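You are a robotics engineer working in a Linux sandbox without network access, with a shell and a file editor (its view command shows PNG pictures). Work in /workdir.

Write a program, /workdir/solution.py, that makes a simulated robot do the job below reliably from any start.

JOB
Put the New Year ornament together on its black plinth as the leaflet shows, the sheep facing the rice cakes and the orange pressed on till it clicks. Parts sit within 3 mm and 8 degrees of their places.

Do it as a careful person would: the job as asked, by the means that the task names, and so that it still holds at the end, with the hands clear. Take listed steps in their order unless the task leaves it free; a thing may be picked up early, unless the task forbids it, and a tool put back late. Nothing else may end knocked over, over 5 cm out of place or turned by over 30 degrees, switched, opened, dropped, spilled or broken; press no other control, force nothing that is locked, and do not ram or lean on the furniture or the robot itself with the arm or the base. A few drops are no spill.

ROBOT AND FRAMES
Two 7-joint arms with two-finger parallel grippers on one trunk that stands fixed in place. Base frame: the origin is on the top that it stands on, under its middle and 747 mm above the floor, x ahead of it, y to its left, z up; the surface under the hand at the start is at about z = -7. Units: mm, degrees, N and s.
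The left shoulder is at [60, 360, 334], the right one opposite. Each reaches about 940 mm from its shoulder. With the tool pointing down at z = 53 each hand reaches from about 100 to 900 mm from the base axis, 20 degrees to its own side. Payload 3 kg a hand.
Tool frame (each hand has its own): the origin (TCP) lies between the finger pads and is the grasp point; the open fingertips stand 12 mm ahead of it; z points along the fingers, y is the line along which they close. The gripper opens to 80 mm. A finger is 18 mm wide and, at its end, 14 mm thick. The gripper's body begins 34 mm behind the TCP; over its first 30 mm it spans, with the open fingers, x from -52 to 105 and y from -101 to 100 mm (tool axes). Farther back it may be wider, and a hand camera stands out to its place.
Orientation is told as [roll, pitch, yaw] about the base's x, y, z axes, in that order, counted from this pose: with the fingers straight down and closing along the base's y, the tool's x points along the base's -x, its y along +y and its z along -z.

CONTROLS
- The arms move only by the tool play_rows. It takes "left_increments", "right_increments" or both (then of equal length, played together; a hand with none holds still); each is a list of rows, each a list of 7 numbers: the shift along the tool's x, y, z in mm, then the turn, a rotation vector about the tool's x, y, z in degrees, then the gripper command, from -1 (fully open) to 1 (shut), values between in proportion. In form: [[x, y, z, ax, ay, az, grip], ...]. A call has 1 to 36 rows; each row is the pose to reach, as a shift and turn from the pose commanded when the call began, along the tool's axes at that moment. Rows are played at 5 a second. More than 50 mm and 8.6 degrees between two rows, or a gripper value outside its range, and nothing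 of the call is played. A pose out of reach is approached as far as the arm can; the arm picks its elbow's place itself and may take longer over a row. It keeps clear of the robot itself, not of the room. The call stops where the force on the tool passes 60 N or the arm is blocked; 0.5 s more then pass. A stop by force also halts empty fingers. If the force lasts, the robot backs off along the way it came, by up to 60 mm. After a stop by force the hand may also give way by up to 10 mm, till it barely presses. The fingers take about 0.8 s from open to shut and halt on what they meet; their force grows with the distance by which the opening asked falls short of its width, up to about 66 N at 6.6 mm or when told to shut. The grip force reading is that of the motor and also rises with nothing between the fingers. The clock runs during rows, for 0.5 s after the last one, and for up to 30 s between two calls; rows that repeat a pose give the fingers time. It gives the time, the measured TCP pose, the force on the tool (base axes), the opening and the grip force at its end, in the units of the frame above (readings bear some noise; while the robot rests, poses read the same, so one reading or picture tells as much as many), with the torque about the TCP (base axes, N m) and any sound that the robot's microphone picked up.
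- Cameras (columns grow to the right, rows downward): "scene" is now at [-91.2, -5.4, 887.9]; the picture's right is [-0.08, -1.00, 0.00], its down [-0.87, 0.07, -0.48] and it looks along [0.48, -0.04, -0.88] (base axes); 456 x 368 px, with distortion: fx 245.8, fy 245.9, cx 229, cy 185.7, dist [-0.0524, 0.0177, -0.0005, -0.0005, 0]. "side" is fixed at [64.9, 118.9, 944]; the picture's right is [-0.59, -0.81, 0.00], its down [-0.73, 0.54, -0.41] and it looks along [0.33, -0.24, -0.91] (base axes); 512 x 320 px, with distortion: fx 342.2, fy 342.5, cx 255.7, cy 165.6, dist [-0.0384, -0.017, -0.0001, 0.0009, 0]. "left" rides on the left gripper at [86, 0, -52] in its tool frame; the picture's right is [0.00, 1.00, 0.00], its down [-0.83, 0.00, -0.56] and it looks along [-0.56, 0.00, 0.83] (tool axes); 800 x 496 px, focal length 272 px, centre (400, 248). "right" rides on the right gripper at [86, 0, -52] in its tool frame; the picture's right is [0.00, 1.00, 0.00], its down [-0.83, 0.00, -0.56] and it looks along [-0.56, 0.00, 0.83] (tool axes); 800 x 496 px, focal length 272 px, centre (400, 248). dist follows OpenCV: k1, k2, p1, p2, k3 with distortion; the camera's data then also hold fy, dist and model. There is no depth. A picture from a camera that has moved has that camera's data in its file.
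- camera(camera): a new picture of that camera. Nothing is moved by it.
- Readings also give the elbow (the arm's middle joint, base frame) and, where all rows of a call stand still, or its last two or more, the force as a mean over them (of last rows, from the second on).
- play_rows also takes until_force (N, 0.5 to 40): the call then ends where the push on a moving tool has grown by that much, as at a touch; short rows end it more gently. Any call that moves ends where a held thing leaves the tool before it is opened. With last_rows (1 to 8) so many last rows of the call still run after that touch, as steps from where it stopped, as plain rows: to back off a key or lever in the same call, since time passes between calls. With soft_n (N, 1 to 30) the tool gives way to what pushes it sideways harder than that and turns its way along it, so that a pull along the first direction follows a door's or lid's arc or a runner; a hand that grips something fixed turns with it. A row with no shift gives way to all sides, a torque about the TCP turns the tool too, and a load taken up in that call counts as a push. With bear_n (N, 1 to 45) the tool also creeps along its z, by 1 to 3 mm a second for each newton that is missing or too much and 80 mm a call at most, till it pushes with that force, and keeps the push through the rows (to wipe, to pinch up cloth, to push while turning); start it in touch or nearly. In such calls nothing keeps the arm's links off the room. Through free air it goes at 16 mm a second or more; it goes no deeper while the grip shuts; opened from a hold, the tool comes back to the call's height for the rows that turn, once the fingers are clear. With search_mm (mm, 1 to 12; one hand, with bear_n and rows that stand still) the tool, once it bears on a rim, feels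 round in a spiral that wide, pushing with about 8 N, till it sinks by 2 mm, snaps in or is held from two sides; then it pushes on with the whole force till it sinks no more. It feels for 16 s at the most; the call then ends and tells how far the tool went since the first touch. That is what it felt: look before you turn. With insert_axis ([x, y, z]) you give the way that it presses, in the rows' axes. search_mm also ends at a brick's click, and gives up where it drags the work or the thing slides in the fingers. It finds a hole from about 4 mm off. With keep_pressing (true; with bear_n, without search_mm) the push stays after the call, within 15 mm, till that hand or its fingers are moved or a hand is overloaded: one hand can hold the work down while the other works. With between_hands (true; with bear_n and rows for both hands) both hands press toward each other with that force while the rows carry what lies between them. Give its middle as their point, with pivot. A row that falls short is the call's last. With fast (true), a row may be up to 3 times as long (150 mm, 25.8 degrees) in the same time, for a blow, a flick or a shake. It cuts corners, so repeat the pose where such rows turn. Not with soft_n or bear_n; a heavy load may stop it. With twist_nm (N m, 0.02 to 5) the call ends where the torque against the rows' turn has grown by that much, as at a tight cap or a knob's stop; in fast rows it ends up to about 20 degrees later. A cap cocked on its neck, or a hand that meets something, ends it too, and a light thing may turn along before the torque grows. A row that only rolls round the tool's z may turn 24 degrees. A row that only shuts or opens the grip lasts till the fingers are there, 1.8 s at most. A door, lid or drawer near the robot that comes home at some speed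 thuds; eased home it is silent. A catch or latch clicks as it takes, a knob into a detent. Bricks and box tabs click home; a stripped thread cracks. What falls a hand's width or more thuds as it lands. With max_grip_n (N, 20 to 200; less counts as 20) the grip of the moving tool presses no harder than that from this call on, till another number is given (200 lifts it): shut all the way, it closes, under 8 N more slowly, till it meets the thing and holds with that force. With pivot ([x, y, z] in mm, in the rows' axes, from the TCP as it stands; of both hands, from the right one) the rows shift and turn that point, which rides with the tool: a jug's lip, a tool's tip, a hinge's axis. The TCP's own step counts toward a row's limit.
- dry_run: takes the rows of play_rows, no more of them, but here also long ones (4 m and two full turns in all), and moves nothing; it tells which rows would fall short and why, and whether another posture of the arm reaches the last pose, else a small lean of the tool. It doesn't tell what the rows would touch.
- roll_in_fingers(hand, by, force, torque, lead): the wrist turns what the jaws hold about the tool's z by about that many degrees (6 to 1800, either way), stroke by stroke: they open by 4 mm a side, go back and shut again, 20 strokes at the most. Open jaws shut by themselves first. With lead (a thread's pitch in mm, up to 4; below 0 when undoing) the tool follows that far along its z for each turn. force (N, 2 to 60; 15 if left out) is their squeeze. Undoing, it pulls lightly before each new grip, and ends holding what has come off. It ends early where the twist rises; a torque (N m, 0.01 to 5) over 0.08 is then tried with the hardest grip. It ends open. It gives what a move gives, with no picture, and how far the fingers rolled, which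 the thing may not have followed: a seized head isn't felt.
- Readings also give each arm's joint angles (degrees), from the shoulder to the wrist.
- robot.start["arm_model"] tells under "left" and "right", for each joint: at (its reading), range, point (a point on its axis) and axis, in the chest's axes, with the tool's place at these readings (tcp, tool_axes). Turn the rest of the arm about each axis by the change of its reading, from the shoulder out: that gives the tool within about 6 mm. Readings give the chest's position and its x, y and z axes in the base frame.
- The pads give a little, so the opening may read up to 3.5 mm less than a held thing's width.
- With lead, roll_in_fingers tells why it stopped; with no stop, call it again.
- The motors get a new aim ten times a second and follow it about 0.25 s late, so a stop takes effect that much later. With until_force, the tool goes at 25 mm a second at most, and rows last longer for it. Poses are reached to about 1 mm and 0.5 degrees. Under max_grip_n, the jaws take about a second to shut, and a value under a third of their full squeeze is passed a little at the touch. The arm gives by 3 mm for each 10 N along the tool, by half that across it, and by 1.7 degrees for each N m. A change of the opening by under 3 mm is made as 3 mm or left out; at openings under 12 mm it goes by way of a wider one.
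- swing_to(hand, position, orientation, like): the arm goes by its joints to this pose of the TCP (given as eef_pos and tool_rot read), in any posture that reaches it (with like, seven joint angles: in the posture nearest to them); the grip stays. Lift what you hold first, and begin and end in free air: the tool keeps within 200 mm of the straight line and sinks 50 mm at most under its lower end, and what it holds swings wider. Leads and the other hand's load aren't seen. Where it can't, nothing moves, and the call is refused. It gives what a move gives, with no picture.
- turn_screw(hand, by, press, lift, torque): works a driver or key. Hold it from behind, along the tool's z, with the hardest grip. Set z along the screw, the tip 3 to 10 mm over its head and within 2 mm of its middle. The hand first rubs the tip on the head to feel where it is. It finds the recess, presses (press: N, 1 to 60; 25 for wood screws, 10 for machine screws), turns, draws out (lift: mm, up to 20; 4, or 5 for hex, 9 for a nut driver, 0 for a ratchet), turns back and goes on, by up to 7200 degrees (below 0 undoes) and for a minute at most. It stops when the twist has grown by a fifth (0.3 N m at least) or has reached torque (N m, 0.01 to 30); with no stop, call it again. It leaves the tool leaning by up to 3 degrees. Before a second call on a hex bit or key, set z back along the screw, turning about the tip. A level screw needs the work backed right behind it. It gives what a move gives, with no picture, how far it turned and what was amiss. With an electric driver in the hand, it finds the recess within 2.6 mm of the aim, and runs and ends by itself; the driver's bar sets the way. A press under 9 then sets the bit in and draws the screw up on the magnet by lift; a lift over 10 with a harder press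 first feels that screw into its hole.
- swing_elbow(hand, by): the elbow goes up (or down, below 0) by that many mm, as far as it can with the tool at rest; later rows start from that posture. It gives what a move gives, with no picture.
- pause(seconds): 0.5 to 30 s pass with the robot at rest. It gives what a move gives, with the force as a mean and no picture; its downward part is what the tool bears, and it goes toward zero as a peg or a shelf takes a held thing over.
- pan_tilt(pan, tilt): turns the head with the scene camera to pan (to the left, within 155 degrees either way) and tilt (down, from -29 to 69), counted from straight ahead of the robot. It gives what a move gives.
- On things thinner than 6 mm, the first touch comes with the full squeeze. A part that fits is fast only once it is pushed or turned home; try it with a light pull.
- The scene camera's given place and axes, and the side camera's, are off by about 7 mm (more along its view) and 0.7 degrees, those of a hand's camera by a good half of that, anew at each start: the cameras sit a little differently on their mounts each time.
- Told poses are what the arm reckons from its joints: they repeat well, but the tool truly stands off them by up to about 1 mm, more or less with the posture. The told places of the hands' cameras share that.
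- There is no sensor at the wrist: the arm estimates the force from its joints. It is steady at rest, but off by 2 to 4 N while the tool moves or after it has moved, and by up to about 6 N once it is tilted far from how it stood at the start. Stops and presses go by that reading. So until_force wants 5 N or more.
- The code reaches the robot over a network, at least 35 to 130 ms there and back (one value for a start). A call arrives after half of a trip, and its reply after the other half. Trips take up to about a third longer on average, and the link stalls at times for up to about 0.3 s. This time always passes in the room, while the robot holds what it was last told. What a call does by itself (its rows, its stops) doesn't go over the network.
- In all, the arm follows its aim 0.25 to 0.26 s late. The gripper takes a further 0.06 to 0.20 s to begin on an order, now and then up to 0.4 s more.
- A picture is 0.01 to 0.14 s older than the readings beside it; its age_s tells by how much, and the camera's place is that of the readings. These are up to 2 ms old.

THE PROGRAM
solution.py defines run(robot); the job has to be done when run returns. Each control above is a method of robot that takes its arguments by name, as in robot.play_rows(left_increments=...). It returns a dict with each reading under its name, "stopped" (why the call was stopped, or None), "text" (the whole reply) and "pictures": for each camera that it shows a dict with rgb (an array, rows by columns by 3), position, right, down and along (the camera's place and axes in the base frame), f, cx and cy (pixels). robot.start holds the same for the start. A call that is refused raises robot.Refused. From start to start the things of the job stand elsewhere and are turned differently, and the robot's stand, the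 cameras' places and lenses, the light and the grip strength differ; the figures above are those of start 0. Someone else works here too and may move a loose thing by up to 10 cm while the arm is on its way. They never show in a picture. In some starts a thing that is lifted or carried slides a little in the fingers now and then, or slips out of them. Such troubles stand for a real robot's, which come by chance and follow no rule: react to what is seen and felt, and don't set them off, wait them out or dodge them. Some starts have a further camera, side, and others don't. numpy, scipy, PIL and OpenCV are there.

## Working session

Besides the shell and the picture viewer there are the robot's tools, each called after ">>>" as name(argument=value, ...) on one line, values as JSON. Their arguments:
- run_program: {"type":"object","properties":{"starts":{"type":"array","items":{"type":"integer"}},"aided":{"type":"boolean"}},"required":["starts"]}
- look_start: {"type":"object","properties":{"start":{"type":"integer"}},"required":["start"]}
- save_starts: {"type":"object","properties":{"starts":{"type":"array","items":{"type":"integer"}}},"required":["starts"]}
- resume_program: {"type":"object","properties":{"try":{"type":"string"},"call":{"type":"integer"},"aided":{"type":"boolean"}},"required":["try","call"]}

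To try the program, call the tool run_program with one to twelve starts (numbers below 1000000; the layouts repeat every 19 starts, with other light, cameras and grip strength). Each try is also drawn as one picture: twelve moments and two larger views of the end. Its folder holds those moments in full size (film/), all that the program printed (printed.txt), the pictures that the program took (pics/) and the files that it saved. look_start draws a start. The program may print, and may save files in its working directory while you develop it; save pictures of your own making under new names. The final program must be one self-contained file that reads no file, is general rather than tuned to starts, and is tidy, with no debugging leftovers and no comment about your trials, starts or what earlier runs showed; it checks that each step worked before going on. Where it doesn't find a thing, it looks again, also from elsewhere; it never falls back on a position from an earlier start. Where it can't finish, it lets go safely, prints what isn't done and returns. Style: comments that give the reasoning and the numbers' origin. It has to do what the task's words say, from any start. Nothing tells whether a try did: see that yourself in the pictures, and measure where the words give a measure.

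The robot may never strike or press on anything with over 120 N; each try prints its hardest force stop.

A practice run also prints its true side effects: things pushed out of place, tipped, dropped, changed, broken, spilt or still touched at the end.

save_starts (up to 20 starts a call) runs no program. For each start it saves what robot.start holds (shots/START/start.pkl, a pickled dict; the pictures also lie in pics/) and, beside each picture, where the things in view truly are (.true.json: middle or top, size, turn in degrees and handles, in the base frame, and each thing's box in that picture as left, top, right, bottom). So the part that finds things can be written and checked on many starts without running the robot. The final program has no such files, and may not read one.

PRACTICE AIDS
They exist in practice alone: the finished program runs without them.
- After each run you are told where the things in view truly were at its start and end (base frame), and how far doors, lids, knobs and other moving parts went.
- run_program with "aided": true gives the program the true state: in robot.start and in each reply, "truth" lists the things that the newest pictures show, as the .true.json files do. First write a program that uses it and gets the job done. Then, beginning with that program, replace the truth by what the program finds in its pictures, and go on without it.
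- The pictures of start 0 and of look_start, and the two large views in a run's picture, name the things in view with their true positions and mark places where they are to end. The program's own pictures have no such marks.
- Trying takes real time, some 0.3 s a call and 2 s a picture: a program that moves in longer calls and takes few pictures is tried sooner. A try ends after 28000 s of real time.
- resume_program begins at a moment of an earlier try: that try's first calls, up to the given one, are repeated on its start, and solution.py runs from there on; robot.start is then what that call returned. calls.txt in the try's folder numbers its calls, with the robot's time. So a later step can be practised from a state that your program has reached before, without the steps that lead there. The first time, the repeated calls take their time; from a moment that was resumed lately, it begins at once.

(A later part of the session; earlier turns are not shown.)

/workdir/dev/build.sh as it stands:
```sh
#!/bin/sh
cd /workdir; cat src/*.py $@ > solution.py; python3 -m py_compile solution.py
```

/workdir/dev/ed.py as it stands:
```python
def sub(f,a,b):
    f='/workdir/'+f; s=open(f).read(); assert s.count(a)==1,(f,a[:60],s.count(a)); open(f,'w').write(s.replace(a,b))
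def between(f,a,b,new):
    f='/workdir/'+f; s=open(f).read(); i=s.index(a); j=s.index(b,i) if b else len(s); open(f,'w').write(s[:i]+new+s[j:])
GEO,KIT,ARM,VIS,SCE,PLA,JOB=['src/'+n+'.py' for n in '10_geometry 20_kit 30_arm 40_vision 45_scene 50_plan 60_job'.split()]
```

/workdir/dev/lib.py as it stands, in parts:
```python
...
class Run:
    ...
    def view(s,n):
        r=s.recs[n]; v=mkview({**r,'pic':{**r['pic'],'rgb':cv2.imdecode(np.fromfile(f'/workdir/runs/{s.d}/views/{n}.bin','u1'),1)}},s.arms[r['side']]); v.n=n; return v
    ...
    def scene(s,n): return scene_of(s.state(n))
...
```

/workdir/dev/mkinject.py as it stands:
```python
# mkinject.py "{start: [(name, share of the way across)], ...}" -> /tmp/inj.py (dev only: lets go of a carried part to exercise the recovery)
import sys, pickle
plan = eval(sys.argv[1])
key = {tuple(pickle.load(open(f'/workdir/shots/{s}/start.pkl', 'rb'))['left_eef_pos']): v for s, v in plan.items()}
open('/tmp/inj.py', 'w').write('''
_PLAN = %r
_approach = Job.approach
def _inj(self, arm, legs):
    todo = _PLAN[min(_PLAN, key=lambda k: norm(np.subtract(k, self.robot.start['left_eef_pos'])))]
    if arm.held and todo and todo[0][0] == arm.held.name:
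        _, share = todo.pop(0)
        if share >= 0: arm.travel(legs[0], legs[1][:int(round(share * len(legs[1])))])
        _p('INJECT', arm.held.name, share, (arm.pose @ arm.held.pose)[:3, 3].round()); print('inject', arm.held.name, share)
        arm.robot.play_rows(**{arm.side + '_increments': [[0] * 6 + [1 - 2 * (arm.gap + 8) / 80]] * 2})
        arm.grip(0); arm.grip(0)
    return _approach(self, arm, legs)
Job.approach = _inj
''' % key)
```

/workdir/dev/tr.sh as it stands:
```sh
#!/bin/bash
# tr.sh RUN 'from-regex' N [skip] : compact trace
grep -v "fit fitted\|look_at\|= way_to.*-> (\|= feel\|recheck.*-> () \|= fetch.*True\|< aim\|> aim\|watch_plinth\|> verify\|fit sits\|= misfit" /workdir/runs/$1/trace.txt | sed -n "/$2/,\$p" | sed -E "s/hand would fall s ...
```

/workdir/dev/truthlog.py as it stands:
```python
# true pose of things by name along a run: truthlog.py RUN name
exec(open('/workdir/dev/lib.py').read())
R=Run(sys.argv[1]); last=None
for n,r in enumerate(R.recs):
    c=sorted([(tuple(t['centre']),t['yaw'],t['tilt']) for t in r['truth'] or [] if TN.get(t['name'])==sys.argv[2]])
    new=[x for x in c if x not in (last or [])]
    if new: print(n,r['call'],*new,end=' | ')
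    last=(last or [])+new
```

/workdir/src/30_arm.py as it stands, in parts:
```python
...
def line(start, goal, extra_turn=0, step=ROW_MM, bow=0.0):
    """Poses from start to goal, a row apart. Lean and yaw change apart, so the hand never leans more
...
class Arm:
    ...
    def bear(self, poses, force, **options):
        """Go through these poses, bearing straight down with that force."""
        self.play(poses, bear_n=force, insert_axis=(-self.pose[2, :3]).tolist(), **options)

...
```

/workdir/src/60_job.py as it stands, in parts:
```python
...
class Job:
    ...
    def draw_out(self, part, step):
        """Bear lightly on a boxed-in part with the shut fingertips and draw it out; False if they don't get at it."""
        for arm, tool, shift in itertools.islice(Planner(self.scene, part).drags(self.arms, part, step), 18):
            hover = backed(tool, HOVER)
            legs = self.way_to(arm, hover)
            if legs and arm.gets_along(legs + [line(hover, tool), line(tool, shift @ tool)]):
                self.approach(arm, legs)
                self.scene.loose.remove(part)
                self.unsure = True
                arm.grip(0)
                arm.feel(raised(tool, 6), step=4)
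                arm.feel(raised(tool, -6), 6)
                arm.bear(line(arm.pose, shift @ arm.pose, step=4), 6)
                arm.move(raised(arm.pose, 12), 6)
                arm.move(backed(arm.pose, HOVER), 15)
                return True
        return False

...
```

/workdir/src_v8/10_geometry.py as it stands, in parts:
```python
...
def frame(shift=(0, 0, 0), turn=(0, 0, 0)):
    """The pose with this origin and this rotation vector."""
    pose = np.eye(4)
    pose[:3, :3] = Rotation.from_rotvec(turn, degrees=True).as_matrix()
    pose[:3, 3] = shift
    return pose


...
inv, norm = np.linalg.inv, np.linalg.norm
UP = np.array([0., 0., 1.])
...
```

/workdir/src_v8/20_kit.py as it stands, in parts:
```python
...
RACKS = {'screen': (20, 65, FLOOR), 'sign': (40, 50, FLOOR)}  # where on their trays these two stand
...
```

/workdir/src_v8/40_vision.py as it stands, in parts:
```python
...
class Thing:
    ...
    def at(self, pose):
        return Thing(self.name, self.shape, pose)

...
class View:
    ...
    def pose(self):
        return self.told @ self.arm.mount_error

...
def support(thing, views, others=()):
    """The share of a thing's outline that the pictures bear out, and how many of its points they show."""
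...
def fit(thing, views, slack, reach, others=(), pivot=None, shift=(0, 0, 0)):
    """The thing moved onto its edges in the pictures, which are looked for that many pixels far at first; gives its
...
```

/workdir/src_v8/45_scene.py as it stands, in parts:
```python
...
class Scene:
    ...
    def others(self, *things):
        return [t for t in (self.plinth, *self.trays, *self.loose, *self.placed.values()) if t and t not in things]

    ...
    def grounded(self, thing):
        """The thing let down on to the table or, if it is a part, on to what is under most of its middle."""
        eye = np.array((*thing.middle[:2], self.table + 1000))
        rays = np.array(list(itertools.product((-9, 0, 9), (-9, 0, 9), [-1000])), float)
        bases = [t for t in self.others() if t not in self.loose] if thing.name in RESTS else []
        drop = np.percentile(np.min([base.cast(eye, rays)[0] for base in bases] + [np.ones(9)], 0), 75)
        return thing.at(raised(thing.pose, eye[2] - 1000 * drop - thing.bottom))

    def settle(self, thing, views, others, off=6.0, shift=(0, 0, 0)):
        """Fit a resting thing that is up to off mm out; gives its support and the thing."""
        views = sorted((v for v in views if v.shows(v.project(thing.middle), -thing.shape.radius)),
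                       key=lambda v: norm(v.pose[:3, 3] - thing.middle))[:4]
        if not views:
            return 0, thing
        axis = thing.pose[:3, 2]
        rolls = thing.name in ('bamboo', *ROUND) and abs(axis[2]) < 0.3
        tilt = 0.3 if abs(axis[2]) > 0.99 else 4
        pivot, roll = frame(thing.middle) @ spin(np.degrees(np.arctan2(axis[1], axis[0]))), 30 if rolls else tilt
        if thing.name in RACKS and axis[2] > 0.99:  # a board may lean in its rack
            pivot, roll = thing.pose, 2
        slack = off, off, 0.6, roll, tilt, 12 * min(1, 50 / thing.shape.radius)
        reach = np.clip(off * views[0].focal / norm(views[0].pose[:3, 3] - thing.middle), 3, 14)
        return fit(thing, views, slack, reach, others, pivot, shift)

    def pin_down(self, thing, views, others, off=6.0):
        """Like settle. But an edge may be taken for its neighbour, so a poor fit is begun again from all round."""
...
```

```bash
cd /workdir && export OMP_NUM_THREADS=1 OPENBLAS_NUM_THREADS=1; python3 - <<'EOF'
exec(open('/workdir/dev/ed.py').read())
sub(JOB,"arm.bear(line(arm.pose, shift @ arm.pose, step=4), 6)\n","arm.bear([arm.pose] * 6 + line(arm.pose, shift @ arm.pose, step=4.5), 6)  # the force takes a second to build up\n")
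sub(SCE,"""        return fit(thing, views, slack, reach, others, pivot, shift)

    def pin_down""","""        score, seen = fit(thing, views, slack, reach, others, pivot, shift)
        normal = seen.pose[:3, 1]
        if thing.name in RACKS and abs(normal[2]) > 0.996:  # a board that lies within 5 degrees of level is level
            level = frame(seen.middle, np.degrees(np.cross(normal, UP) * normal[2])) @ frame(-seen.middle)
            return score, seen.at(level @ seen.pose)
        return score, seen

    def pin_down""")
EOF
cat > /tmp/t4.py <<'EOF'
exec(open('/workdir/dev/lib.py').read())
R=Run('037_start12')
for n in (81,101,121,132):
    sc=R.scene(n); p=[t for t in sc.loose if t.name=='sign'][0]; vs=[R.view(k) for k in range(n-3,n)]
    s,q=sc.pin_down(p,vs,sc.others(p)); print(n,p.pose[2,:3],'%.2f'%s,q.pose[2,:3],'%.1f'%(q.bottom-sc.table),'%.2f'%support(q,vs,sc.others(p))[0])
EOF
python3 /tmp/t4.py; sed -n '/def find(/,$p' src/45_scene.py
```

```text
81 [ 0.05 -1.   -0.02] 0.88 [ 0. -1. -0.] 7.4 0.88
101 [ 0.05 -1.   -0.02] 0.88 [ 0. -1. -0.] 7.0 0.88
121 [-0.07 -1.   -0.02] 0.87 [-0. -1. -0.] 7.3 0.86
132 [ 0.04 -1.   -0.01] 0.86 [ 0. -1. -0.] 5.7 0.84
    def find(self, name, chart, yaws=(-180, 180), floor=0.0):
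        """The likeliest place on the chart for one more thing of that name, lying any way, and its support."""
        others, finds = [o for o in self.others() if not o.name == name == 'plinth'], []
        taken = [o.middle for o in others if (o.name in RESTS) == (name in RESTS)]
        solids = [self.plinth] if name in RESTS else []
        for turn in RESTS.get(name, [(0, 0, 0)]):
            thing = self.new(name, turn, floor)
            step = min(30, np.degrees(1.5 * chart.step / np.abs(thing.shape.corners[:, :2]).max()))
            turns = np.zeros(1) if name in ROUND and turn[1] % 180 == 0 else np.arange(*yaws, step)
            guesses = [t for t in map(self.grounded, chart.search(thing, turns, 14))
                       if all(norm(t.middle - middle) > 18 for middle in taken) and all(t.distance(o) > -7 for o in solids)]
            fits = [self.settle(t, chart.views, others, 2 * chart.step) for t in guesses[:5 if finds else 10]]
            if fits:
                best = best_of(fits)[1]
                best = self.pin_down(self.grounded(best), chart.views, others, 1.5 * chart.step)[1]
                finds.append(self.best_twin(best, chart.views, others))
                if finds[-1][0] > SURE and name not in ROUND:  # those look much the same either way up
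                    break
        return max(finds, key=likelihood, default=(0, None))

    def find_tray(self, chart):
        """Add a tray, turned so that its rack fits, with the screen or the sign that stands in that rack."""
        score, tray = self.find('tray', chart, (0, 180))
        if score < DOUBTED:
            return
        # It is only 20 mm longer than wide, so a quarter turn about any of its corners fits two of its sides as well.
        across = best_of([self.settle(tray.at(tray.pose @ frame((x, y, 0), (0, 0, 90))), chart.views, self.others(), 5)
                          for x in (-10, 0, 10) for y in (-10, 0, 10)])[1]
        options = []
        for name, tray, turn in itertools.product(RACKS, (tray, across), (0, 180)):
            if all(other.name != name + ' tray' for other in self.trays):
                whole = Thing(name + ' tray', self.shapes[name + ' tray'], tray.pose @ spin(turn))
                whole = self.settle(whole, chart.views, self.others(), 4)[1]
                score, part = self.settle(self.racked(whole), chart.views, self.others() + [whole], 2)
                options.append((score + 2 * support(whole, chart.views, self.others() + [part])[0], whole, part))
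        _, whole, part = best_of(options)
        score, whole = self.pin_down(self.grounded(whole), chart.views, self.others() + [part], 3)
        if score > FOUND and all(norm(whole.middle - other.middle) > 150 for other in self.trays):  # or it is the other's sides
            self.backs.setdefault(part.name, part.pose[:3, 1])
            self.trays.append(self.grounded(whole))

    def racked(self, tray):
        name = tray.name.split()[0]
        return Thing(name, self.shapes[name], tray.pose @ frame(np.multiply(RACKS[name], self.scale)))

    def find_missing(self, views, area=WHOLE_TABLE):
        """Look in the pictures for whatever has no known place. The plinth's colours are much like the
        parts', so it comes last."""
        chart = self.chart(views, area, blind=[self.plinth, *self.placed.values()])
        for _ in range(2 - len(self.trays)):
            self.find_tray(chart)
        for name in self.missing():
            finds = []
            for found in self.candidates(name, chart):
                finds.append(found)
                if found[0] > SURE:
                    break
            score, part = best_of(finds, CHANCE)
            if score > FOUND:
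                self.loose.append(self.faced(part, views) if name in RACKS else part)

    def faced(self, board, views):
        """A board's outline doesn't tell how it is turned. Its two faces look the same, so its back stays where it was,
        or is the face that it lies on. A lying sign's foot is the end with no writing."""
        if board.pose[:3, 1] @ (self.backs.get(board.name, UP) - 2 * UP) < 0:
            board = board.at(board.pose @ spin(180))
        if board.name == 'screen' or board.pose[2, 2] > 0.7:
            return board
        poses = board.pose, board.pose @ frame(2 * board.shape.middle, (0, 180, 0))
        feet = np.array([carry(pose, np.mgrid[-9:10, -3:-2, 5:16].reshape(3, -1).T) for pose in poses])
        seeing = [v for v in views if v.shows(v.project(feet)).all() and not v.hidden(np.vstack(feet), self.others()).any()]
        return board.at(poses[np.argmin(sum(view.tones(view.colours(view.project(feet)))[..., 2].std(1) for view in seeing or views))])

    def candidates(self, name, chart):
        """Places for a part with their supports: in its rack, anywhere on the chart, and close by or on the plinth."""
        for tray in self.trays:
            if tray.name == name + ' tray':
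                yield self.pin_down(self.racked(tray), chart.views, self.others(), 2)
        yield self.find(name, chart, floor=FLOOR / 2)
        chart = self.chart(chart.views, (self.plinth.middle[:2], (190, 190)))
        score, part = best_of([self.find(name, chart, floor=floor) for floor in (0, SLAB, STAND)])
        yield score - 0.08, part
```

```bash
cd /workdir && export OMP_NUM_THREADS=1 OPENBLAS_NUM_THREADS=1; python3 - <<'EOF'
exec(open('/workdir/dev/ed.py').read())
between(SCE,"        normal = seen.pose[:3, 1]\n","    def pin_down","""        normal = seen.pose[:3, 1]
        if thing.name in RACKS and abs(normal[2]) > 0.996:  # a board that is within 5 degrees and 3 mm of lying flat, does
            flat = self.grounded(seen.at(frame(seen.middle, np.degrees(np.cross(normal, UP) * normal[2])) @ frame(-seen.middle) @ seen.pose))
            seen = flat if norm(flat.middle - seen.middle) < 3 else seen
        return score, seen

""")
EOF
python3 /tmp/t4.py; awk 'length>140{print FILENAME": "FNR": "length}' src/*.py; (QUICK=1 timeout 500 python3 dev/lying.py bamboo 'range(0,12)' > /tmp/b0.txt 2>&1 &) ; for n in orange 'small cake' 'large cake'; do QUICK=1 timeout 170 python3 dev/lying.py "$n" 'range(12,20)'; done 2>&1;  cat /tmp/b0.txt
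```

```text
81 [ 0.05 -1.   -0.02] 0.88 [ 0. -1. -0.] 6.0 0.88
101 [ 0.05 -1.   -0.02] 0.88 [ 0. -1. -0.] 6.3 0.88
121 [-0.07 -1.   -0.02] 0.87 [-0. -1. -0.] 6.3 0.87
132 [ 0.04 -1.   -0.01] 0.86 [ 0. -1. -0.] 5.0 0.84
src/45_scene.py: 96: 141
12 L13 [327.  88.] [-1.  0.  0.] d42 ok 3
13 L17 [254.  84.] [-0.  0. -1.] d62 [ora 29 [212. 160.] 137][ora 19 [ 344. -320.] 90] 61
14 L2 [333.  34.] [-1.  0.  1.] d53 ok 2
15 L17 [211.  21.] [-1.  0. -1.] d30 [ora 19 [ 344. -320.] 90] 21
16 L12 [352. 186.] [-1.  0.  0.] d81 <drag [ -8. -31.] lean 0> 8
17 L15 [227. 261.] [-0.  0. -1.] d107 [ora 33 [284. -92.] 137][ora 27 [ 404. -296.] 90] 65
12 L13 [ 281. -153.] [-1.  0.  0.] d14 [sma 15 [272. 136.] 90] 58
12 L13 [316. 135.] [-1.  0.  0.] d61 ok 3
13 L17 [229.  32.] [-1.  0.  0.] d29 ok 2
14 L2 [359. 124.] [-1.  0.  0.] d136 ok 2
15 L17 [249.  79.] [-1.  0.  0.] d50 ok 3
16 L12 [268. 214.] [-0.  0. -1.] d51 [lar 16 [212. 196.] 90] 72
17 L15 [319. 230.] [-1.  0.  0.] d85 ok 3
18 L17 [275. 111.] [-0.  0. -1.] d73 [lar 22 [ 332. -320.] 90] 51
0 L16 [ 213. -146.] [1. 0. 0.] d137 [bam 6 [332.  -8.] 90][bam 28 [380. 364.] 0] 72
1 L11 [ 415. -157.] [ 0. -1.  0.] d70 [bam 36 [ 392. -236.] 0] 22
2 L16 [243. 338.] [-1.  0.  0.] d110 [lar 18 [320. -20.] 0]<drag [23. 23.] lean 0> 14
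3 L16 [439. 447.] [ 0. -1.  0.] d182 [bam 25 [ 200. -140.] 0] 36
4 L14 [254. 333.] [1. 0. 0.] d228 [bam 3 [308. 304.] 90][bam 32 [308. 304.] 0] 109
5 L14 [256. 390.] [ 0. -1.  0.] d254 [bam 5 [308. 304.] 90][bam 32 [284. 124.] 0] 141
6 L9 [363. 284.] [0. 1. 0.] d169 [bam 34 [320. 244.] 0] 26
```

```bash
cd /workdir && pkill -f lying.py; python3 - <<'EOF'
exec(open('/workdir/dev/ed.py').read())
sub(SCE,"""            flat = self.grounded(seen.at(frame(seen.middle, np.degrees(np.cross(normal, UP) * normal[2])) @ frame(-seen.middle) @ seen.pose))
""","""            levelling = frame(seen.middle, np.degrees(np.cross(normal, UP) * normal[2])) @ frame(-seen.middle)
            flat = self.grounded(seen.at(levelling @ seen.pose))
""")
sub(SCE,"# a board that is within 5 degrees and 3 mm of lying flat, does","# a board lies flat if it seems to within 5 degrees and 3 mm")
EOF
python3 dev/mkinject.py "{12:[('sign',0.3),('sheep',0.1)], 9:[('orange',0.1),('sign',0.25)], 6:[('bamboo',0.15),('small cake',0.2)], 13:[('large cake',0.2),('sign',0.2)], 15:[('bamboo',0.25),('orange',0.25)], 18:[('small cake',0.1),('sign',0.4),('sheep',0.2)], 3:[('bamboo',0.0),('sign',0.0),('sheep',0.0)], 5:[('large cake',0.0),('orange',0.0)]}" && dev/build.sh dev/trace.py /tmp/inj.py
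```

```text
(no output)
```

>>> run_program(starts=[12,9,6,13,15,18,3,5], aided=true)

```text
start 12: the program ran to its end; ended at 1537 s after 968 calls; force stops 0; side effects: none; picture: runs/038_start12/film.png
truly, at the start (base frame, mm): ornament plinth middle [260.0, -5.0, 44.0], turned -127.0 degrees; large rice cake middle [229.0, 200.0, 11.0], turned -97.0 degrees; small rice cake middle [270.0, -232.0, 9.0], turned -100.0 degrees; gold screen middle [369.0, -313.0, 56.0], turned -100.0 degrees; bamboo decoration middle [162.0, 259.0, 33.0], turned -146.0 degrees; bamboo decoration middle [329.0, -332.0, 39.0], turned -26.0 degrees; greeting sign middle [321.0, 189.0, 31.0], turned -97.0 degrees; clay sheep middle [201.0, -202.0, 13.0], turned -44.0 degrees; wooden orange middle [356.0, 328.0, 6.0], turned 24.0 degrees; yuzu soap middle [578.0, 521.0, 6.0], turned -85.0 degrees; blue t-shirt middle [380.0, 499.0, 5.0], its own corners (two of the hem, then the upper outer ends) [[497.0, 533.0, 5.0], [503.0, 467.0, 2.0], [415.0, 429.0, 3.0], [405.0, 574.0, 5.0]], the middle of its top edge [504.0, 511.0, 1.0], 27% lying open; ornament leaflet middle [518.0, 4.0, 127.0], turned -85.0 degrees; rice cake board middle [277.0, 234.0, 6.0], turned -97.0 degrees
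truly, at the end (base frame, mm): ornament plinth middle [260.0, -5.0, 44.0], turned -127.0 degrees; large rice cake middle [251.0, 1.0, 56.0], turned 174.0 degrees; small rice cake middle [251.0, 1.0, 76.0], turned -71.0 degrees; gold screen middle [302.0, -37.0, 69.0], turned -127.0 degrees; bamboo decoration middle [232.0, -85.0, 52.0], turned -126.0 degrees; bamboo decoration middle [329.0, 43.0, 52.0], turned -129.0 degrees; greeting sign middle [270.0, 223.0, 3.0], turned 73.0 degrees; clay sheep middle [201.0, -202.0, 13.0], turned -44.0 degrees; wooden orange middle [251.0, 2.0, 97.0], turned -80.0 degrees
large cake: the large cake is not where it was
inject sign 0.3
sign: the sign slipped out of the fingers
Not done: the sign could not be put in its place; the sign is not in its place; the sheep is not in its place

start 9: the program ran to its end; ended at 1177 s after 777 calls; force stops 0; side effects: none; picture: runs/038_start9/film.png
truly, at the start (base frame, mm): ornament plinth middle [251.0, -52.0, 47.0], turned 103.0 degrees; large rice cake middle [281.0, 172.0, 13.0], turned -90.0 degrees; small rice cake middle [264.0, -238.0, 12.0], turned -95.0 degrees; gold screen middle [370.0, -312.0, 59.0], turned -95.0 degrees; bamboo decoration middle [345.0, 248.0, 42.0], turned -8.0 degrees; bamboo decoration middle [236.0, -386.0, 36.0], turned -136.0 degrees; greeting sign middle [374.0, 172.0, 34.0], turned -90.0 degrees; clay sheep middle [333.0, -251.0, 22.0], turned -133.0 degrees; wooden orange middle [402.0, 251.0, 14.0], turned 45.0 degrees; ornament leaflet middle [544.0, -40.0, 129.0], turned -90.0 degrees; yuzu soap middle [652.0, 470.0, 9.0], turned -90.0 degrees; blue t-shirt middle [453.0, 466.0, 7.0], its own corners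 (two of the hem, then the upper outer ends) [[573.0, 489.0, 8.0], [572.0, 422.0, 5.0], [481.0, 393.0, 6.0], [485.0, 538.0, 8.0]], the middle of its top edge [577.0, 467.0, 4.0], 27% lying open; rice cake board middle [325.0, 211.0, 8.0], turned -90.0 degrees; gold screen board middle [309.0, -286.0, 8.0], turned -95.0 degrees
truly, at the end (base frame, mm): ornament plinth middle [161.0, -34.0, 47.0], turned 103.0 degrees; large rice cake middle [172.0, -31.0, 59.0], turned -22.0 degrees; small rice cake middle [173.0, -31.0, 79.0], turned 156.0 degrees; gold screen middle [109.0, -46.0, 72.0], turned 103.0 degrees; bamboo decoration middle [118.0, 40.0, 55.0], turned 102.0 degrees; bamboo decoration middle [154.0, -119.0, 55.0], turned 103.0 degrees; greeting sign middle [398.0, 106.0, 6.0], turned 163.0 degrees; clay sheep middle [344.0, -69.0, 16.0], turned -134.0 degrees; wooden orange middle [172.0, -31.0, 101.0], turned 44.0 degrees
inject orange 0.1
orange: the orange slipped out of the fingers
inject sign 0.25
sign: the sign slipped out of the fingers
sign: the fingers did not get round the sign
sign: the fingers did not get round the sign
sign: the sign is not where it was
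Not done: the sign could not be put in its place; the sign is not in its place; the sheep is not in its place

start 6: the program ran to its end; ended at 1189 s after 740 calls; force stops 0; side effects: none; picture: runs/038_start6/film.png
truly, at the start (base frame, mm): ornament plinth middle [274.0, -64.0, 46.0], turned -106.0 degrees; large rice cake middle [295.0, 161.0, 13.0], turned -81.0 degrees; small rice cake middle [360.0, -244.0, 11.0], turned -86.0 degrees; gold screen middle [472.0, -298.0, 56.0], turned -86.0 degrees; bamboo decoration middle [255.0, 242.0, 40.0], turned -170.0 degrees; bamboo decoration middle [438.0, -337.0, 40.0], turned 97.0 degrees; greeting sign middle [383.0, 176.0, 32.0], turned -81.0 degrees; clay sheep middle [429.0, -228.0, 21.0], turned -28.0 degrees; wooden orange middle [345.0, 308.0, 8.0], turned 33.0 degrees; ornament leaflet middle [592.0, 2.0, 129.0], turned -79.0 degrees; rice cake board middle [330.0, 205.0, 8.0], turned -81.0 degrees; blue t-shirt middle [414.0, 499.0, 8.0], its own corners (two of the hem, then the upper outer ends) [[529.0, 541.0, 8.0], [539.0, 475.0, 5.0], [454.0, 431.0, 6.0], [435.0, 576.0, 8.0]], the middle of its top edge [537.0, 519.0, 4.0], 27% lying open; yuzu soap middle [610.0, 534.0, 8.0], turned -81.0 degrees; gold screen board middle [410.0, -283.0, 8.0], turned -86.0 degrees
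truly, at the end (base frame, mm): ornament plinth middle [274.0, -64.0, 46.0], turned -106.0 degrees; large rice cake middle [263.0, -61.0, 56.0], turned -129.0 degrees; small rice cake middle [347.0, -264.0, 11.0], turned 88.0 degrees; gold screen middle [322.0, -78.0, 70.0], turned -106.0 degrees; bamboo decoration middle [276.0, -147.0, 53.0], turned -107.0 degrees; bamboo decoration middle [319.0, 4.0, 53.0], turned -104.0 degrees; greeting sign middle [383.0, 176.0, 32.0], turned -81.0 degrees; clay sheep middle [428.0, -228.0, 21.0], turned -28.0 degrees; wooden orange middle [429.0, -116.0, 8.0], turned 61.0 degrees
inject bamboo 0.15
bamboo: the bamboo slipped out of the fingers
inject small cake 0.2
small cake: the small cake slipped out of the fingers
small cake: the small cake is turned another way than it seemed
small cake: the small cake is turned another way than it seemed
small cake: the small cake is turned another way than it seemed
small cake: the small cake is turned another way than it seemed
small cake: the small cake is turned another way than it seemed
small cake: the small cake is turned another way than it seemed
small cake: the small cake is turned another way than it seemed
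small cake: the small cake is turned another way than it seemed
small cake: the small cake is turned another way than it seemed
small cake: the small cake is turned another way than it seemed
small cake: the small cake is turned another way than it seemed
small cake: the small cake is turned another way than it seemed
small cake: the small cake is turned another way than it seemed
Not done: the small cake could not be put in its place; the small cake is not in its place; the orange is not in its place; the sign is not in its place; the sheep is not in its place; the orange was not heard to click

start 13: the program ran to its end; ended at 1074 s after 688 calls; force stops 0; side effects: none; picture: runs/038_start13/film.png
truly, at the start (base frame, mm): ornament plinth middle [299.0, -70.0, 44.0], turned -145.0 degrees; large rice cake middle [293.0, 112.0, 10.0], turned -89.0 degrees; small rice cake middle [294.0, -326.0, 8.0], turned -95.0 degrees; gold screen middle [402.0, -399.0, 56.0], turned -95.0 degrees; bamboo decoration middle [331.0, 275.0, 33.0], turned 3.0 degrees; bamboo decoration middle [398.0, -225.0, 33.0], turned 62.0 degrees; greeting sign middle [388.0, 114.0, 30.0], turned -89.0 degrees; clay sheep middle [268.0, -406.0, 18.0], turned -171.0 degrees; wooden orange middle [397.0, 190.0, 10.0], turned -105.0 degrees; ornament leaflet middle [565.0, -67.0, 125.0], turned -88.0 degrees; blue t-shirt middle [459.0, 430.0, 4.0], its own corners (two of the hem, then the upper outer ends) [[579.0, 455.0, 4.0], [580.0, 389.0, 1.0], [489.0, 357.0, 2.0], [490.0, 503.0, 4.0]], the middle of its top edge [584.0, 433.0, 0.0], 27% lying open; rice cake board middle [337.0, 153.0, 5.0], turned -89.0 degrees; yuzu soap middle [658.0, 437.0, 4.0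], turned -89.0 degrees
truly, at the end (base frame, mm): ornament plinth middle [300.0, -70.0, 44.0], turned -145.0 degrees; large rice cake middle [293.0, -60.0, 56.0], turned -3.0 degrees; small rice cake middle [294.0, -326.0, 8.0], turned -95.0 degrees; gold screen middle [331.0, -114.0, 69.0], turned -145.0 degrees; bamboo decoration middle [248.0, -139.0, 52.0], turned -145.0 degrees; bamboo decoration middle [382.0, -43.0, 52.0], turned -143.0 degrees; greeting sign middle [388.0, 114.0, 30.0], turned -89.0 degrees; clay sheep middle [267.0, -406.0, 18.0], turned -171.0 degrees; wooden orange middle [397.0, 190.0, 10.0], turned -105.0 degrees
large cake: the large cake is not where it was
inject large cake 0.2
large cake: the large cake slipped out of the fingers
large cake: the large cake is turned another way than it seemed
large cake: the large cake is turned another way than it seemed
large cake: the large cake is turned another way than it seemed
large cake: the large cake is turned another way than it seemed
large cake: the large cake is turned another way than it seemed
large cake: the large cake is turned another way than it seemed
large cake: the large cake is turned another way than it seemed
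large cake: the large cake is turned another way than it seemed
large cake: the large cake is turned another way than it seemed
large cake: the large cake does not sit in its place
large cake: the large cake does not sit in its place
large cake: the large cake does not sit in its place
Not done: the large cake could not be put in its place; the large cake is not in its place; the small cake is not in its place; the orange is not in its place; the sign is not in its place; the sheep is not in its place; the orange was not heard to click

start 15: the program ran to its end; ended at 1475 s after 891 calls; force stops 1, the hardest at 60 N; side effects: none; picture: runs/038_start15/film.png
truly, at the start (base frame, mm): ornament plinth middle [273.0, 44.0, 50.0], turned -3.0 degrees; large rice cake middle [392.0, 205.0, 16.0], turned -1.0 degrees; small rice cake middle [304.0, -303.0, 14.0], turned -1.0 degrees; gold screen middle [370.0, -190.0, 61.0], turned -1.0 degrees; bamboo decoration middle [465.0, 285.0, 38.0], turned -149.0 degrees; bamboo decoration middle [455.0, -258.0, 38.0], turned -82.0 degrees; greeting sign middle [393.0, 299.0, 36.0], turned -1.0 degrees; clay sheep middle [232.0, -178.0, 18.0], turned -63.0 degrees; wooden orange middle [245.0, 309.0, 10.0], turned -76.0 degrees; ornament leaflet middle [575.0, 21.0, 131.0], turned -94.0 degrees; blue t-shirt middle [482.0, 507.0, 10.0], its own corners (two of the hem, then the upper outer ends) [[602.0, 529.0, 10.0], [601.0, 462.0, 7.0], [510.0, 433.0, 8.0], [515.0, 579.0, 10.0]], the middle of its top edge [606.0, 506.0, 6.0], 27% lying open; rice cake board middle [353.0, 250.0, 10.0], turned -1.0 degrees; yuzu soap middle [681.0, 508.0, 10.0], turned -91.0 degrees
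truly, at the end (base frame, mm): ornament plinth middle [273.0, 44.0, 50.0], turned -3.0 degrees; large rice cake middle [273.0, 32.0, 61.0], turned -23.0 degrees; small rice cake middle [273.0, 32.0, 82.0], turned -177.0 degrees; gold screen middle [275.0, 97.0, 75.0], turned -2.0 degrees; bamboo decoration middle [192.0, 73.0, 58.0], turned -2.0 degrees; bamboo decoration middle [357.0, 65.0, 58.0], turned -5.0 degrees; greeting sign middle [393.0, 299.0, 36.0], turned -1.0 degrees; clay sheep middle [232.0, -178.0, 18.0], turned -63.0 degrees; wooden orange middle [167.0, 319.0, 13.0], turned -64.0 degrees
inject bamboo 0.25
bamboo: the bamboo slipped out of the fingers
small cake: the small cake is not where it was
inject orange 0.25
orange: the orange slipped out of the fingers
Not done: the orange could not be put in its place; the orange is not in its place; the sign is not in its place; the sheep is not in its place; the orange was not heard to click

start 18: the program ran to its end; ended at 1151 s after 797 calls; force stops 0; side effects: none; picture: runs/038_start18/film.png
truly, at the start (base frame, mm): ornament plinth middle [294.0, -125.0, 50.0], turned 103.0 degrees; large rice cake middle [265.0, 87.0, 17.0], turned -89.0 degrees; small rice cake middle [368.0, -344.0, 15.0], turned -85.0 degrees; gold screen middle [484.0, -396.0, 61.0], turned -85.0 degrees; bamboo decoration middle [194.0, 181.0, 39.0], turned 112.0 degrees; bamboo decoration middle [367.0, -399.0, 44.0], turned 140.0 degrees; greeting sign middle [357.0, 88.0, 36.0], turned -89.0 degrees; clay sheep middle [439.0, -443.0, 25.0], turned 31.0 degrees; wooden orange middle [301.0, 172.0, 17.0], turned 170.0 degrees; ornament leaflet middle [577.0, -71.0, 132.0], turned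 -77.0 degrees; yuzu soap middle [569.0, 450.0, 29.0], turned 109.0 degrees; gold screen board middle [420.0, -382.0, 11.0], turned -85.0 degrees; blue t-shirt middle [375.0, 403.0, 11.0], its own corners (two of the hem, then the upper outer ends) [[487.0, 452.0, 11.0], [502.0, 387.0, 8.0], [420.0, 338.0, 9.0], [391.0, 480.0, 11.0]], the middle of its top edge [497.0, 431.0, 7.0], 27% lying open
truly, at the end (base frame, mm): ornament plinth middle [294.0, -124.0, 50.0], turned 103.0 degrees; large rice cake middle [305.0, -121.0, 61.0], turned 21.0 degrees; small rice cake middle [305.0, -121.0, 81.0], turned -138.0 degrees; gold screen middle [243.0, -136.0, 75.0], turned 103.0 degrees; bamboo decoration middle [252.0, -51.0, 58.0], turned 102.0 degrees; bamboo decoration middle [287.0, -208.0, 58.0], turned 104.0 degrees; greeting sign middle [427.0, 8.0, 13.0], turned -158.0 degrees; clay sheep middle [306.0, 86.0, 25.0], turned 32.0 degrees; wooden orange middle [305.0, -121.0, 102.0], turned 133.0 degrees
bamboo: the bamboo does not sit in its place
inject small cake 0.1
small cake: the small cake slipped out of the fingers
inject sign 0.4
sign: the sign slipped out of the fingers
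sign: the sign has been moved
sign: the sign is not where it was
sign: the sign has been moved
sign: the fingers did not get round the sign
sign: the fingers did not get round the sign
inject sheep 0.2
sign: the sheep slipped out of the fingers
Not done: the sign could not be put in its place; the sign is not in its place; the sheep is not in its place

start 3: the program ran to its end; ended at 1213 s after 837 calls; force stops 0; side effects: none; picture: runs/038_start3/film.png
truly, at the start (base frame, mm): ornament plinth middle [265.0, -60.0, 43.0], turned -150.0 degrees; large rice cake middle [236.0, 191.0, 10.0], turned -85.0 degrees; small rice cake middle [267.0, -226.0, 8.0], turned -85.0 degrees; gold screen middle [383.0, -279.0, 54.0], turned -85.0 degrees; bamboo decoration middle [240.0, 126.0, 32.0], turned -6.0 degrees; bamboo decoration middle [300.0, -310.0, 38.0], turned 163.0 degrees; greeting sign middle [327.0, 199.0, 30.0], turned -85.0 degrees; clay sheep middle [317.0, -366.0, 13.0], turned -3.0 degrees; wooden orange middle [300.0, 131.0, 5.0], turned 171.0 degrees; ornament leaflet middle [520.0, -70.0, 126.0], turned -86.0 degrees; gold screen board middle [319.0, -265.0, 5.0], turned -85.0 degrees; yuzu soap middle [577.0, 520.0, 6.0], turned -85.0 degrees; blue t-shirt middle [379.0, 498.0, 5.0], its own corners (two of the hem, then the upper outer ends) [[497.0, 532.0, 5.0], [502.0, 466.0, 2.0], [414.0, 428.0, 3.0], [404.0, 573.0, 5.0]], the middle of its top edge [503.0, 510.0, 1.0], 27% lying open
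truly, at the end (base frame, mm): ornament plinth middle [265.0, -60.0, 43.0], turned -150.0 degrees; large rice cake middle [260.0, -50.0, 54.0], turned -170.0 degrees; small rice cake middle [259.0, -50.0, 75.0], turned 158.0 degrees; gold screen middle [291.0, -106.0, 68.0], turned -150.0 degrees; bamboo decoration middle [347.0, -42.0, 51.0], turned -149.0 degrees; bamboo decoration middle [208.0, -122.0, 51.0], turned -150.0 degrees; greeting sign middle [329.0, 190.0, 39.0], turned -85.0 degrees; clay sheep middle [320.0, -382.0, 4.0], turned 60.0 degrees; wooden orange middle [259.0, -50.0, 96.0], turned 26.0 degrees
inject bamboo 0.0
bamboo: the bamboo slipped out of the fingers
inject sign 0.0
sign: the sign slipped out of the fingers
sign: the sign is not where it was
inject sheep 0.0
sign: the sheep slipped out of the fingers
sign: the sign is not where it was
sign: the sign is not where it was
Not done: the sign could not be put in its place; the sign is not in its place; the sheep is not in its place

start 5: the program ran to its end; ended at 704 s after 478 calls; force stops 0; side effects: none; picture: runs/038_start5/film.png
truly, at the start (base frame, mm): ornament plinth middle [290.0, -69.0, 50.0], turned -36.0 degrees; large rice cake middle [231.0, 174.0, 16.0], turned -75.0 degrees; small rice cake middle [341.0, -281.0, 14.0], turned -73.0 degrees; gold screen middle [467.0, -310.0, 61.0], turned -73.0 degrees; bamboo decoration middle [259.0, 98.0, 38.0], turned -4.0 degrees; bamboo decoration middle [419.0, -360.0, 44.0], turned 95.0 degrees; greeting sign middle [321.0, 198.0, 36.0], turned -75.0 degrees; clay sheep middle [412.0, -305.0, 24.0], turned 22.0 degrees; wooden orange middle [370.0, 302.0, 11.0], turned 77.0 degrees;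 yuzu soap middle [516.0, 538.0, 12.0], turned -75.0 degrees; ornament leaflet middle [545.0, 35.0, 131.0], turned -75.0 degrees; blue t-shirt middle [325.0, 483.0, 10.0], its own corners (two of the hem, then the upper outer ends) [[435.0, 537.0, 10.0], [452.0, 472.0, 7.0], [372.0, 420.0, 8.0], [337.0, 561.0, 10.0]], the middle of its top edge [445.0, 516.0, 6.0], 27% lying open; gold screen board middle [401.0, -309.0, 11.0], turned -73.0 degrees; rice cake board middle [264.0, 223.0, 11.0], turned -75.0 degrees
truly, at the end (base frame, mm): ornament plinth middle [290.0, -68.0, 50.0], turned -36.0 degrees; large rice cake middle [283.0, -77.0, 61.0], turned -32.0 degrees; small rice cake middle [283.0, -78.0, 82.0], turned 11.0 degrees; gold screen middle [321.0, -25.0, 75.0], turned -36.0 degrees; bamboo decoration middle [370.0, -96.0, 58.0], turned -37.0 degrees; bamboo decoration middle [240.0, 0.0, 58.0], turned -35.0 degrees; greeting sign middle [205.0, -55.0, 50.0], turned -35.0 degrees; clay sheep middle [326.0, -143.0, 38.0], turned -37.0 degrees; wooden orange middle [283.0, -78.0, 103.0], turned 116.0 degrees
inject large cake 0.0
large cake: the large cake slipped out of the fingers
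inject orange 0.0
orange: the orange slipped out of the fingers
The ornament is together.
```

```bash
cd /workdir; cat > dev/brief.sh <<'EOF'
#!/bin/bash
# brief.sh RUN 'from' N [skip]
W=400 /workdir/dev/tr.sh $1 "$2" 3000 | grep "> take\|= bring\|! take\|! verify\|! draw\|! do\|> insert\|> search_table\|> draw_out\|INJECT\|> slide\|${X:-zzzz}" | sed -E 's/= bring (left|right) .* ->/= bring ->/; s/Pick\((left|right) \[[^]]*\]/\1/; s/^ ([0-9]+) [0-9]+/\1/' | cut -c1-130 | tail -n +${4:-1} | head -$3
EOF
chmod +x dev/brief.sh; X=settle dev/brief.sh 038_start6 'INJECT small' 14; echo; X=settle dev/brief.sh 038_start13 '> do large' 20; echo;  X=settle dev/brief.sh 038_start12 '> do large' 6; echo; dev/brief.sh 038_start15 'INJECT orange' 30
```

```text
449 INJECT small cake 0.2 [ 345 -214 171.]
466 > take small cake[ 347.4 -263.9 4.7 -0.3 -0.2 2.4] left grip[ 0 0 13.5 0 0 0 0 ] w41.5)
470 settle small cake (view94) 0.63 [-0.24 0.21 -0.42 -0.02 0.06 0.31]
470 ! take the small cake is turned another way than it seemed
486 > take small cake[ 347.5 -264.2 3.1 0 0 179.4] left grip[ 0 0 13.5 0 0 0 0 ] w41.5)
490 settle small cake (view98) 0.59 [ 0.67 -0.24 0.61 0.05 -0.01 1.52]
490 ! take the small cake is turned another way than it seemed
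512 > take small cake[ 347.3 -263.9 3.6 0.1 0 -177.1] right grip[ 2.3 0 17.2 0 0 15 0 ] w41.4)
516 settle small cake (view102) 0.77 [ 0.71 -0.28 0.4 -0.02 0.05 0.81]
518 settle small cake (view102, view103) 0.73 [ 0.7 -0.28 0.59 0.02 0.01 0.97]
518 ! take the small cake is turned another way than it seemed
532 > take small cake[ 346.4 -263.8 4.7 -0.1 0 1.4] right grip[ -2.3 0 17.2 0 0 -15 0 ] w41.4)
536 settle small cake (view108) 0.58 [ 0.84 -0.37 -0.12 0 0.01 0.43]
536 ! take the small cake is turned another way than it seemed

268 > take large cake[ 292.6 112.5 -1.1 0.2 -0.1 -178 ] right grip[ 2.8 0 21.5 0 0 15 0 ] w55.6)
272 settle large cake (view60) 0.02 [ 0.38 -0.12 0 0 0 -0.33]
272 ! take the large cake is not where it was
292 > take large cake[ 333.7 167.1 -1.2 -0.5 -0.3 -172.9] left grip[ -2.8 0 21.5 0 0 -15 0 ] w55.6)
296 settle large cake (view65) 0.77 [ 0.3 0.24 0.48 0 -0.07 -0.09]
298 settle large cake (view65, view66) 0.68 [ 0.63 0.08 -0.12 -0.06 -0.06 -1.23]
304 > insert left large cake
307 INJECT large cake 0.2 [326 127 139.]
330 > take large cake[277.2 103 2.9 -0.3 0.3 -2.5] right grip[ 2.8 0 21.5 0 0 15 0 ] w55.6)
334 settle large cake (view72) 0.71 [ 0.69 -0.35 -0.36 0 0.01 -0.01]
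336 settle large cake (view72, view73) 0.68 [ 0.6 -0.23 -0.77 -0.01 -0.01 -0.07]
336 ! take the large cake is turned another way than it seemed
351 > take large cake[ 277.6 102.8 1.3 -0.2 -0.2 -178.3] right grip[ 0 0 21.9 0 0 0 0 ] w55.6)
355 settle large cake (view78) 0.66 [ 0.21 0.18 0.05 0.07 0.01 -1.99]
355 ! take the large cake is turned another way than it seemed
370 > take large cake[277.5 102.5 2.1 -0.2 0.2 178.8] right grip[ 2.8 0 21.5 0 0 15 0 ] w55.6)
374 settle large cake (view83) 0.69 [-0.13 -0.48 0.09 0.05 -0.01 0.81]
376 settle large cake (view83, view84) 0.64 [-0.14 -0.49 -0.27 0.06 0 -0.26]
376 ! take the large cake is turned another way than it seemed
393 > take large cake[277.6 102.8 2.1 0 0 -5.1] left grip[ 2.8 0 21.5 0 0 15 0 ] w55.6)

245 > take large cake[ 229.2 200.1 -0.6 0 -0.3 -175.6] right grip[ 2.8 0 21.3 0 0 15 0 ] w54.3)
249 settle large cake (view46) 0.02 [ 0.14 0.25 -0.01 0 0 0.36]
249 ! take the large cake is not where it was
265 > take large cake[260.5 269.2 -1.3 0.5 0.4 178.6] right grip[ 2.8 0 21.3 0 0 15 0 ] w54.3)
269 settle large cake (view51) 0.81 [ 0.33 0.23 0.37 -0.01 0.05 -1.23]
271 settle large cake (view51, view52) 0.77 [ 0.4 0.15 0.62 -0.03 0.06 -0.9 ]

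436 INJECT orange 0.25 [251 248 179.]
449 > draw_out orange[176.7 325.2 15.5 116.9 39.5 -94.5] orange
449 > search_table 1
481 > draw_out orange[177 320.8 17.7 145.2 10.9 -87.9] orange
481 > search_table 2
518 > draw_out orange[159 311 12.4 -33.7 82.7 31.2] orange
518 > search_table 3
548 > draw_out orange[ 176 325.9 12.1 98.3 49 -112.3] orange
548 > search_table 4
580 > draw_out orange[ 176.2 325.8 12.4 103.3 32 -100.3] orange
580 > search_table 5
633 > draw_out orange[158.4 313 10.7 -13.9 75 27 ] orange
633 > search_table 6
663 > draw_out orange[ 176.5 325.9 12.7 104.6 36.2 -103.9] orange
663 > search_table 7
695 > draw_out orange[175.8 325.8 11.9 99.6 26.3 -96.9] orange
695 > search_table 8
729 > draw_out orange[158.9 310.7 12.3 -32 81.8 29.7] orange
729 > search_table 9
759 > draw_out orange[ 175.8 326.5 12.3 102 45 -107 ] orange
759 > search_table 10
791 > draw_out orange[ 176.2 326.1 12.4 104.6 35.6 -101.6] orange
791 > search_table 11
825 > draw_out orange[176.1 326.1 12.9 102.9 30.9 -96 ] orange
825 > search_table 12
855 > draw_out orange[ 176.4 325.8 12.8 106.9 47.6 -109.3] orange
855 > search_table 13
887 ! do the orange could not be put in its place
```

```bash
cd /workdir && export OMP_NUM_THREADS=1 OPENBLAS_NUM_THREADS=1; python3 dev/truthlog.py 038_start6 'small rice cake' | tail -4; python3 dev/truthlog.py 038_start13 'large rice cake' | tail -12; python3 dev/truthlog.py 038_start15 'wooden orange' | tail -3; cat dev/show.py | head -30; cat dev/crop.py
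```

```text
# show.py RUN n [n...] : views with the next state's models drawn; n may be like 12:3 (zoom 3 on the held part) or 12f (full, clean)
exec(open('/workdir/dev/lib.py').read())
R=Run(sys.argv[1]); ims=[]
for a in sys.argv[2:]:
    n=int(a.split(':')[0].rstrip('f')); v=R.view(n); sc=R.scene(n+1); h=R.held(n,sc); things=sc.others()+([h] if h else [])
    z=float(a.split(':')[1]) if ':' in a else 1
    im=np.clip(v.rgb*min(2,245/np.percentile(v.rgb,99)),0,255).astype('u1'); im=cv2.resize(im,None,fx=z,fy=z,interpolation=cv2.INTER_CUBIC)
    if 'f' not in a:
        for t in things:
            for p in (v.project(Edges(t,v,1,[o for o in things if o is not t],2).points)+.5)*z-.5: cv2.circle(im,tuple(np.round(p).astype(int).tolist()),0 if z<3 else 1,(0,255,255),-1)
    if z>1:
        c=(v.project(h.middle if h else carry(v.tool,(0,0,60)))*z).astype(int); w=260; c=np.clip(c,w,(im.shape[1]-w,im.shape[0]-w)); im=im[c[1]-w:c[1]+w,c[0]-w:c[0]+w]
    im=np.ascontiguousarray(im[::-1,::-1]); cv2.putText(im,str(n),(5,20),0,.7,(255,255,0),2); ims.append(im)
sheet(ims,'/workdir/v/a.png')
# crop.py name size RUN:n,n,n ... -> v/a.png (raw crops round the true thing)
exec(open('/workdir/dev/lib.py').read())
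ims=[]; name=sys.argv[1]; size=float(sys.argv[2])
for a in sys.argv[3:]:
    d,ns=a.split(':'); R=Run(d)
    for n in map(int,ns.split(',')):
        v=R.view(n); c=[t for t in R.recs[n]['truth'] if TN.get(t['name'])==name]
        if not c: continue
        t=min(c,key=lambda t:norm(t['centre']-v.pose[:3,3])); p=v.project(np.array(t['centre'])); h=size*272/carry(inv(v.pose),t['centre'])[2]
        M=np.array([[-h/110,0,p[0]+h],[0,-h/110,p[1]+h]]); im=np.clip(cv2.warpAffine(v.rgb,M,(220,220),flags=cv2.INTER_CUBIC|cv2.WARP_INVERSE_MAP)*1.2,0,255).astype('u1')
        cv2.putText(im,'%d t%d'%(n,t['tilt']),(2,14),0,.5,(255,255,0)); ims.append(im)
sheet(ims,'/workdir/v/a.png',1320)
```

```bash
cd /workdir && export OMP_NUM_THREADS=1 OPENBLAS_NUM_THREADS=1; python3 dev/truthlog.py 038_start6 'small cake' | tail -3; python3 dev/truthlog.py 038_start13 'large cake' | tail -8; python3 dev/truthlog.py 038_start15 'orange' | tail -2; python3 dev/crop.py 'small cake' 35 038_start6:85,91,92,93,94,103; cp v/a.png v/c1.png;  python3 dev/crop.py 'large cake' 40 038_start13:65,66,69,70,72,73; cp v/a.png v/c2.png; python3 dev/crop.py orange 60 038_start15:92,93,94,95,96,97,98,99; python3 -c "
import cv2,numpy as np
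a=[cv2.imread('/workdir/v/'+n+'.png')[:220] for n in('c1','c2','a')]; W=max(i.shape[1] for i in a)
cv2.imwrite('/workdir/v/b.png',np.vstack([np.pad(i,((0,0),(0,W-i.shape[1]),(0,0))) for i in a]))"
```

```text
0 11 ((360.0, -244.0, 11.0), -86.0, 0) | 20 92 ((359.0, -244.0, 11.0), -87.0, 0) | 89 446 ((360.0, -243.0, 41.0), -87.0, 0) | 90 456 ((347.0, -264.0, 11.0), 88.0, 180) | 0 11 ((293.0, 112.0, 10.0), -89.0, 0) | 60 272 ((331.0, 162.0, 10.0), -89.0, 0) | 61 277 ((334.0, 167.0, 10.0), -89.0, 0) | 67 304 ((334.0, 167.0, 40.0), -89.0, 0) | 68 315 ((278.0, 103.0, 10.0), -55.0, 180) | 124 528 ((278.0, 103.0, 40.0), -55.0, 180) | 125 532 ((292.0, -60.0, 148.0), 5.0, 180) | 126 534 ((293.0, -59.0, 131.0), 5.0, 180) | 127 536 ((293.0, -60.0, 110.0), 5.0, 180) | 128 545 ((293.0, -60.0, 56.0), 5.0, 180) | 138 590 ((293.0, -61.0, 121.0), 5.0, 180) | 139 594 ((292.0, -61.0, 147.0), 0.0, 180) | 140 596 ((291.0, -61.0, 130.0), -1.0, 180) | 141 598 ((293.0, -59.0, 111.0), -1.0, 179) | 142 604 ((293.0, -60.0, 56.0), -1.0, 180) | 152 648 ((293.0, -60.0, 121.0), -1.0, 180) | 153 652 ((293.0, -61.0, 148.0), -3.0, 178) | 154 654 ((292.0, -60.0, 129.0), -3.0, 178) | 155 656 ((293.0, -60.0, 111.0), -3.0, 178) | 156 661 ((293.0, -60.0, 56.0), -3.0, 179) | 157 665 ((293.0, -60.0, 56.0), -3.0, 180) | 0 12 ((245.0, 309.0, 10.0), -76.0, 0) | 96 433 ((246.0, 310.0, 40.0), -76.0, 0) | 97 443 ((167.0, 319.0, 13.0), -64.0, 94) | 
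```

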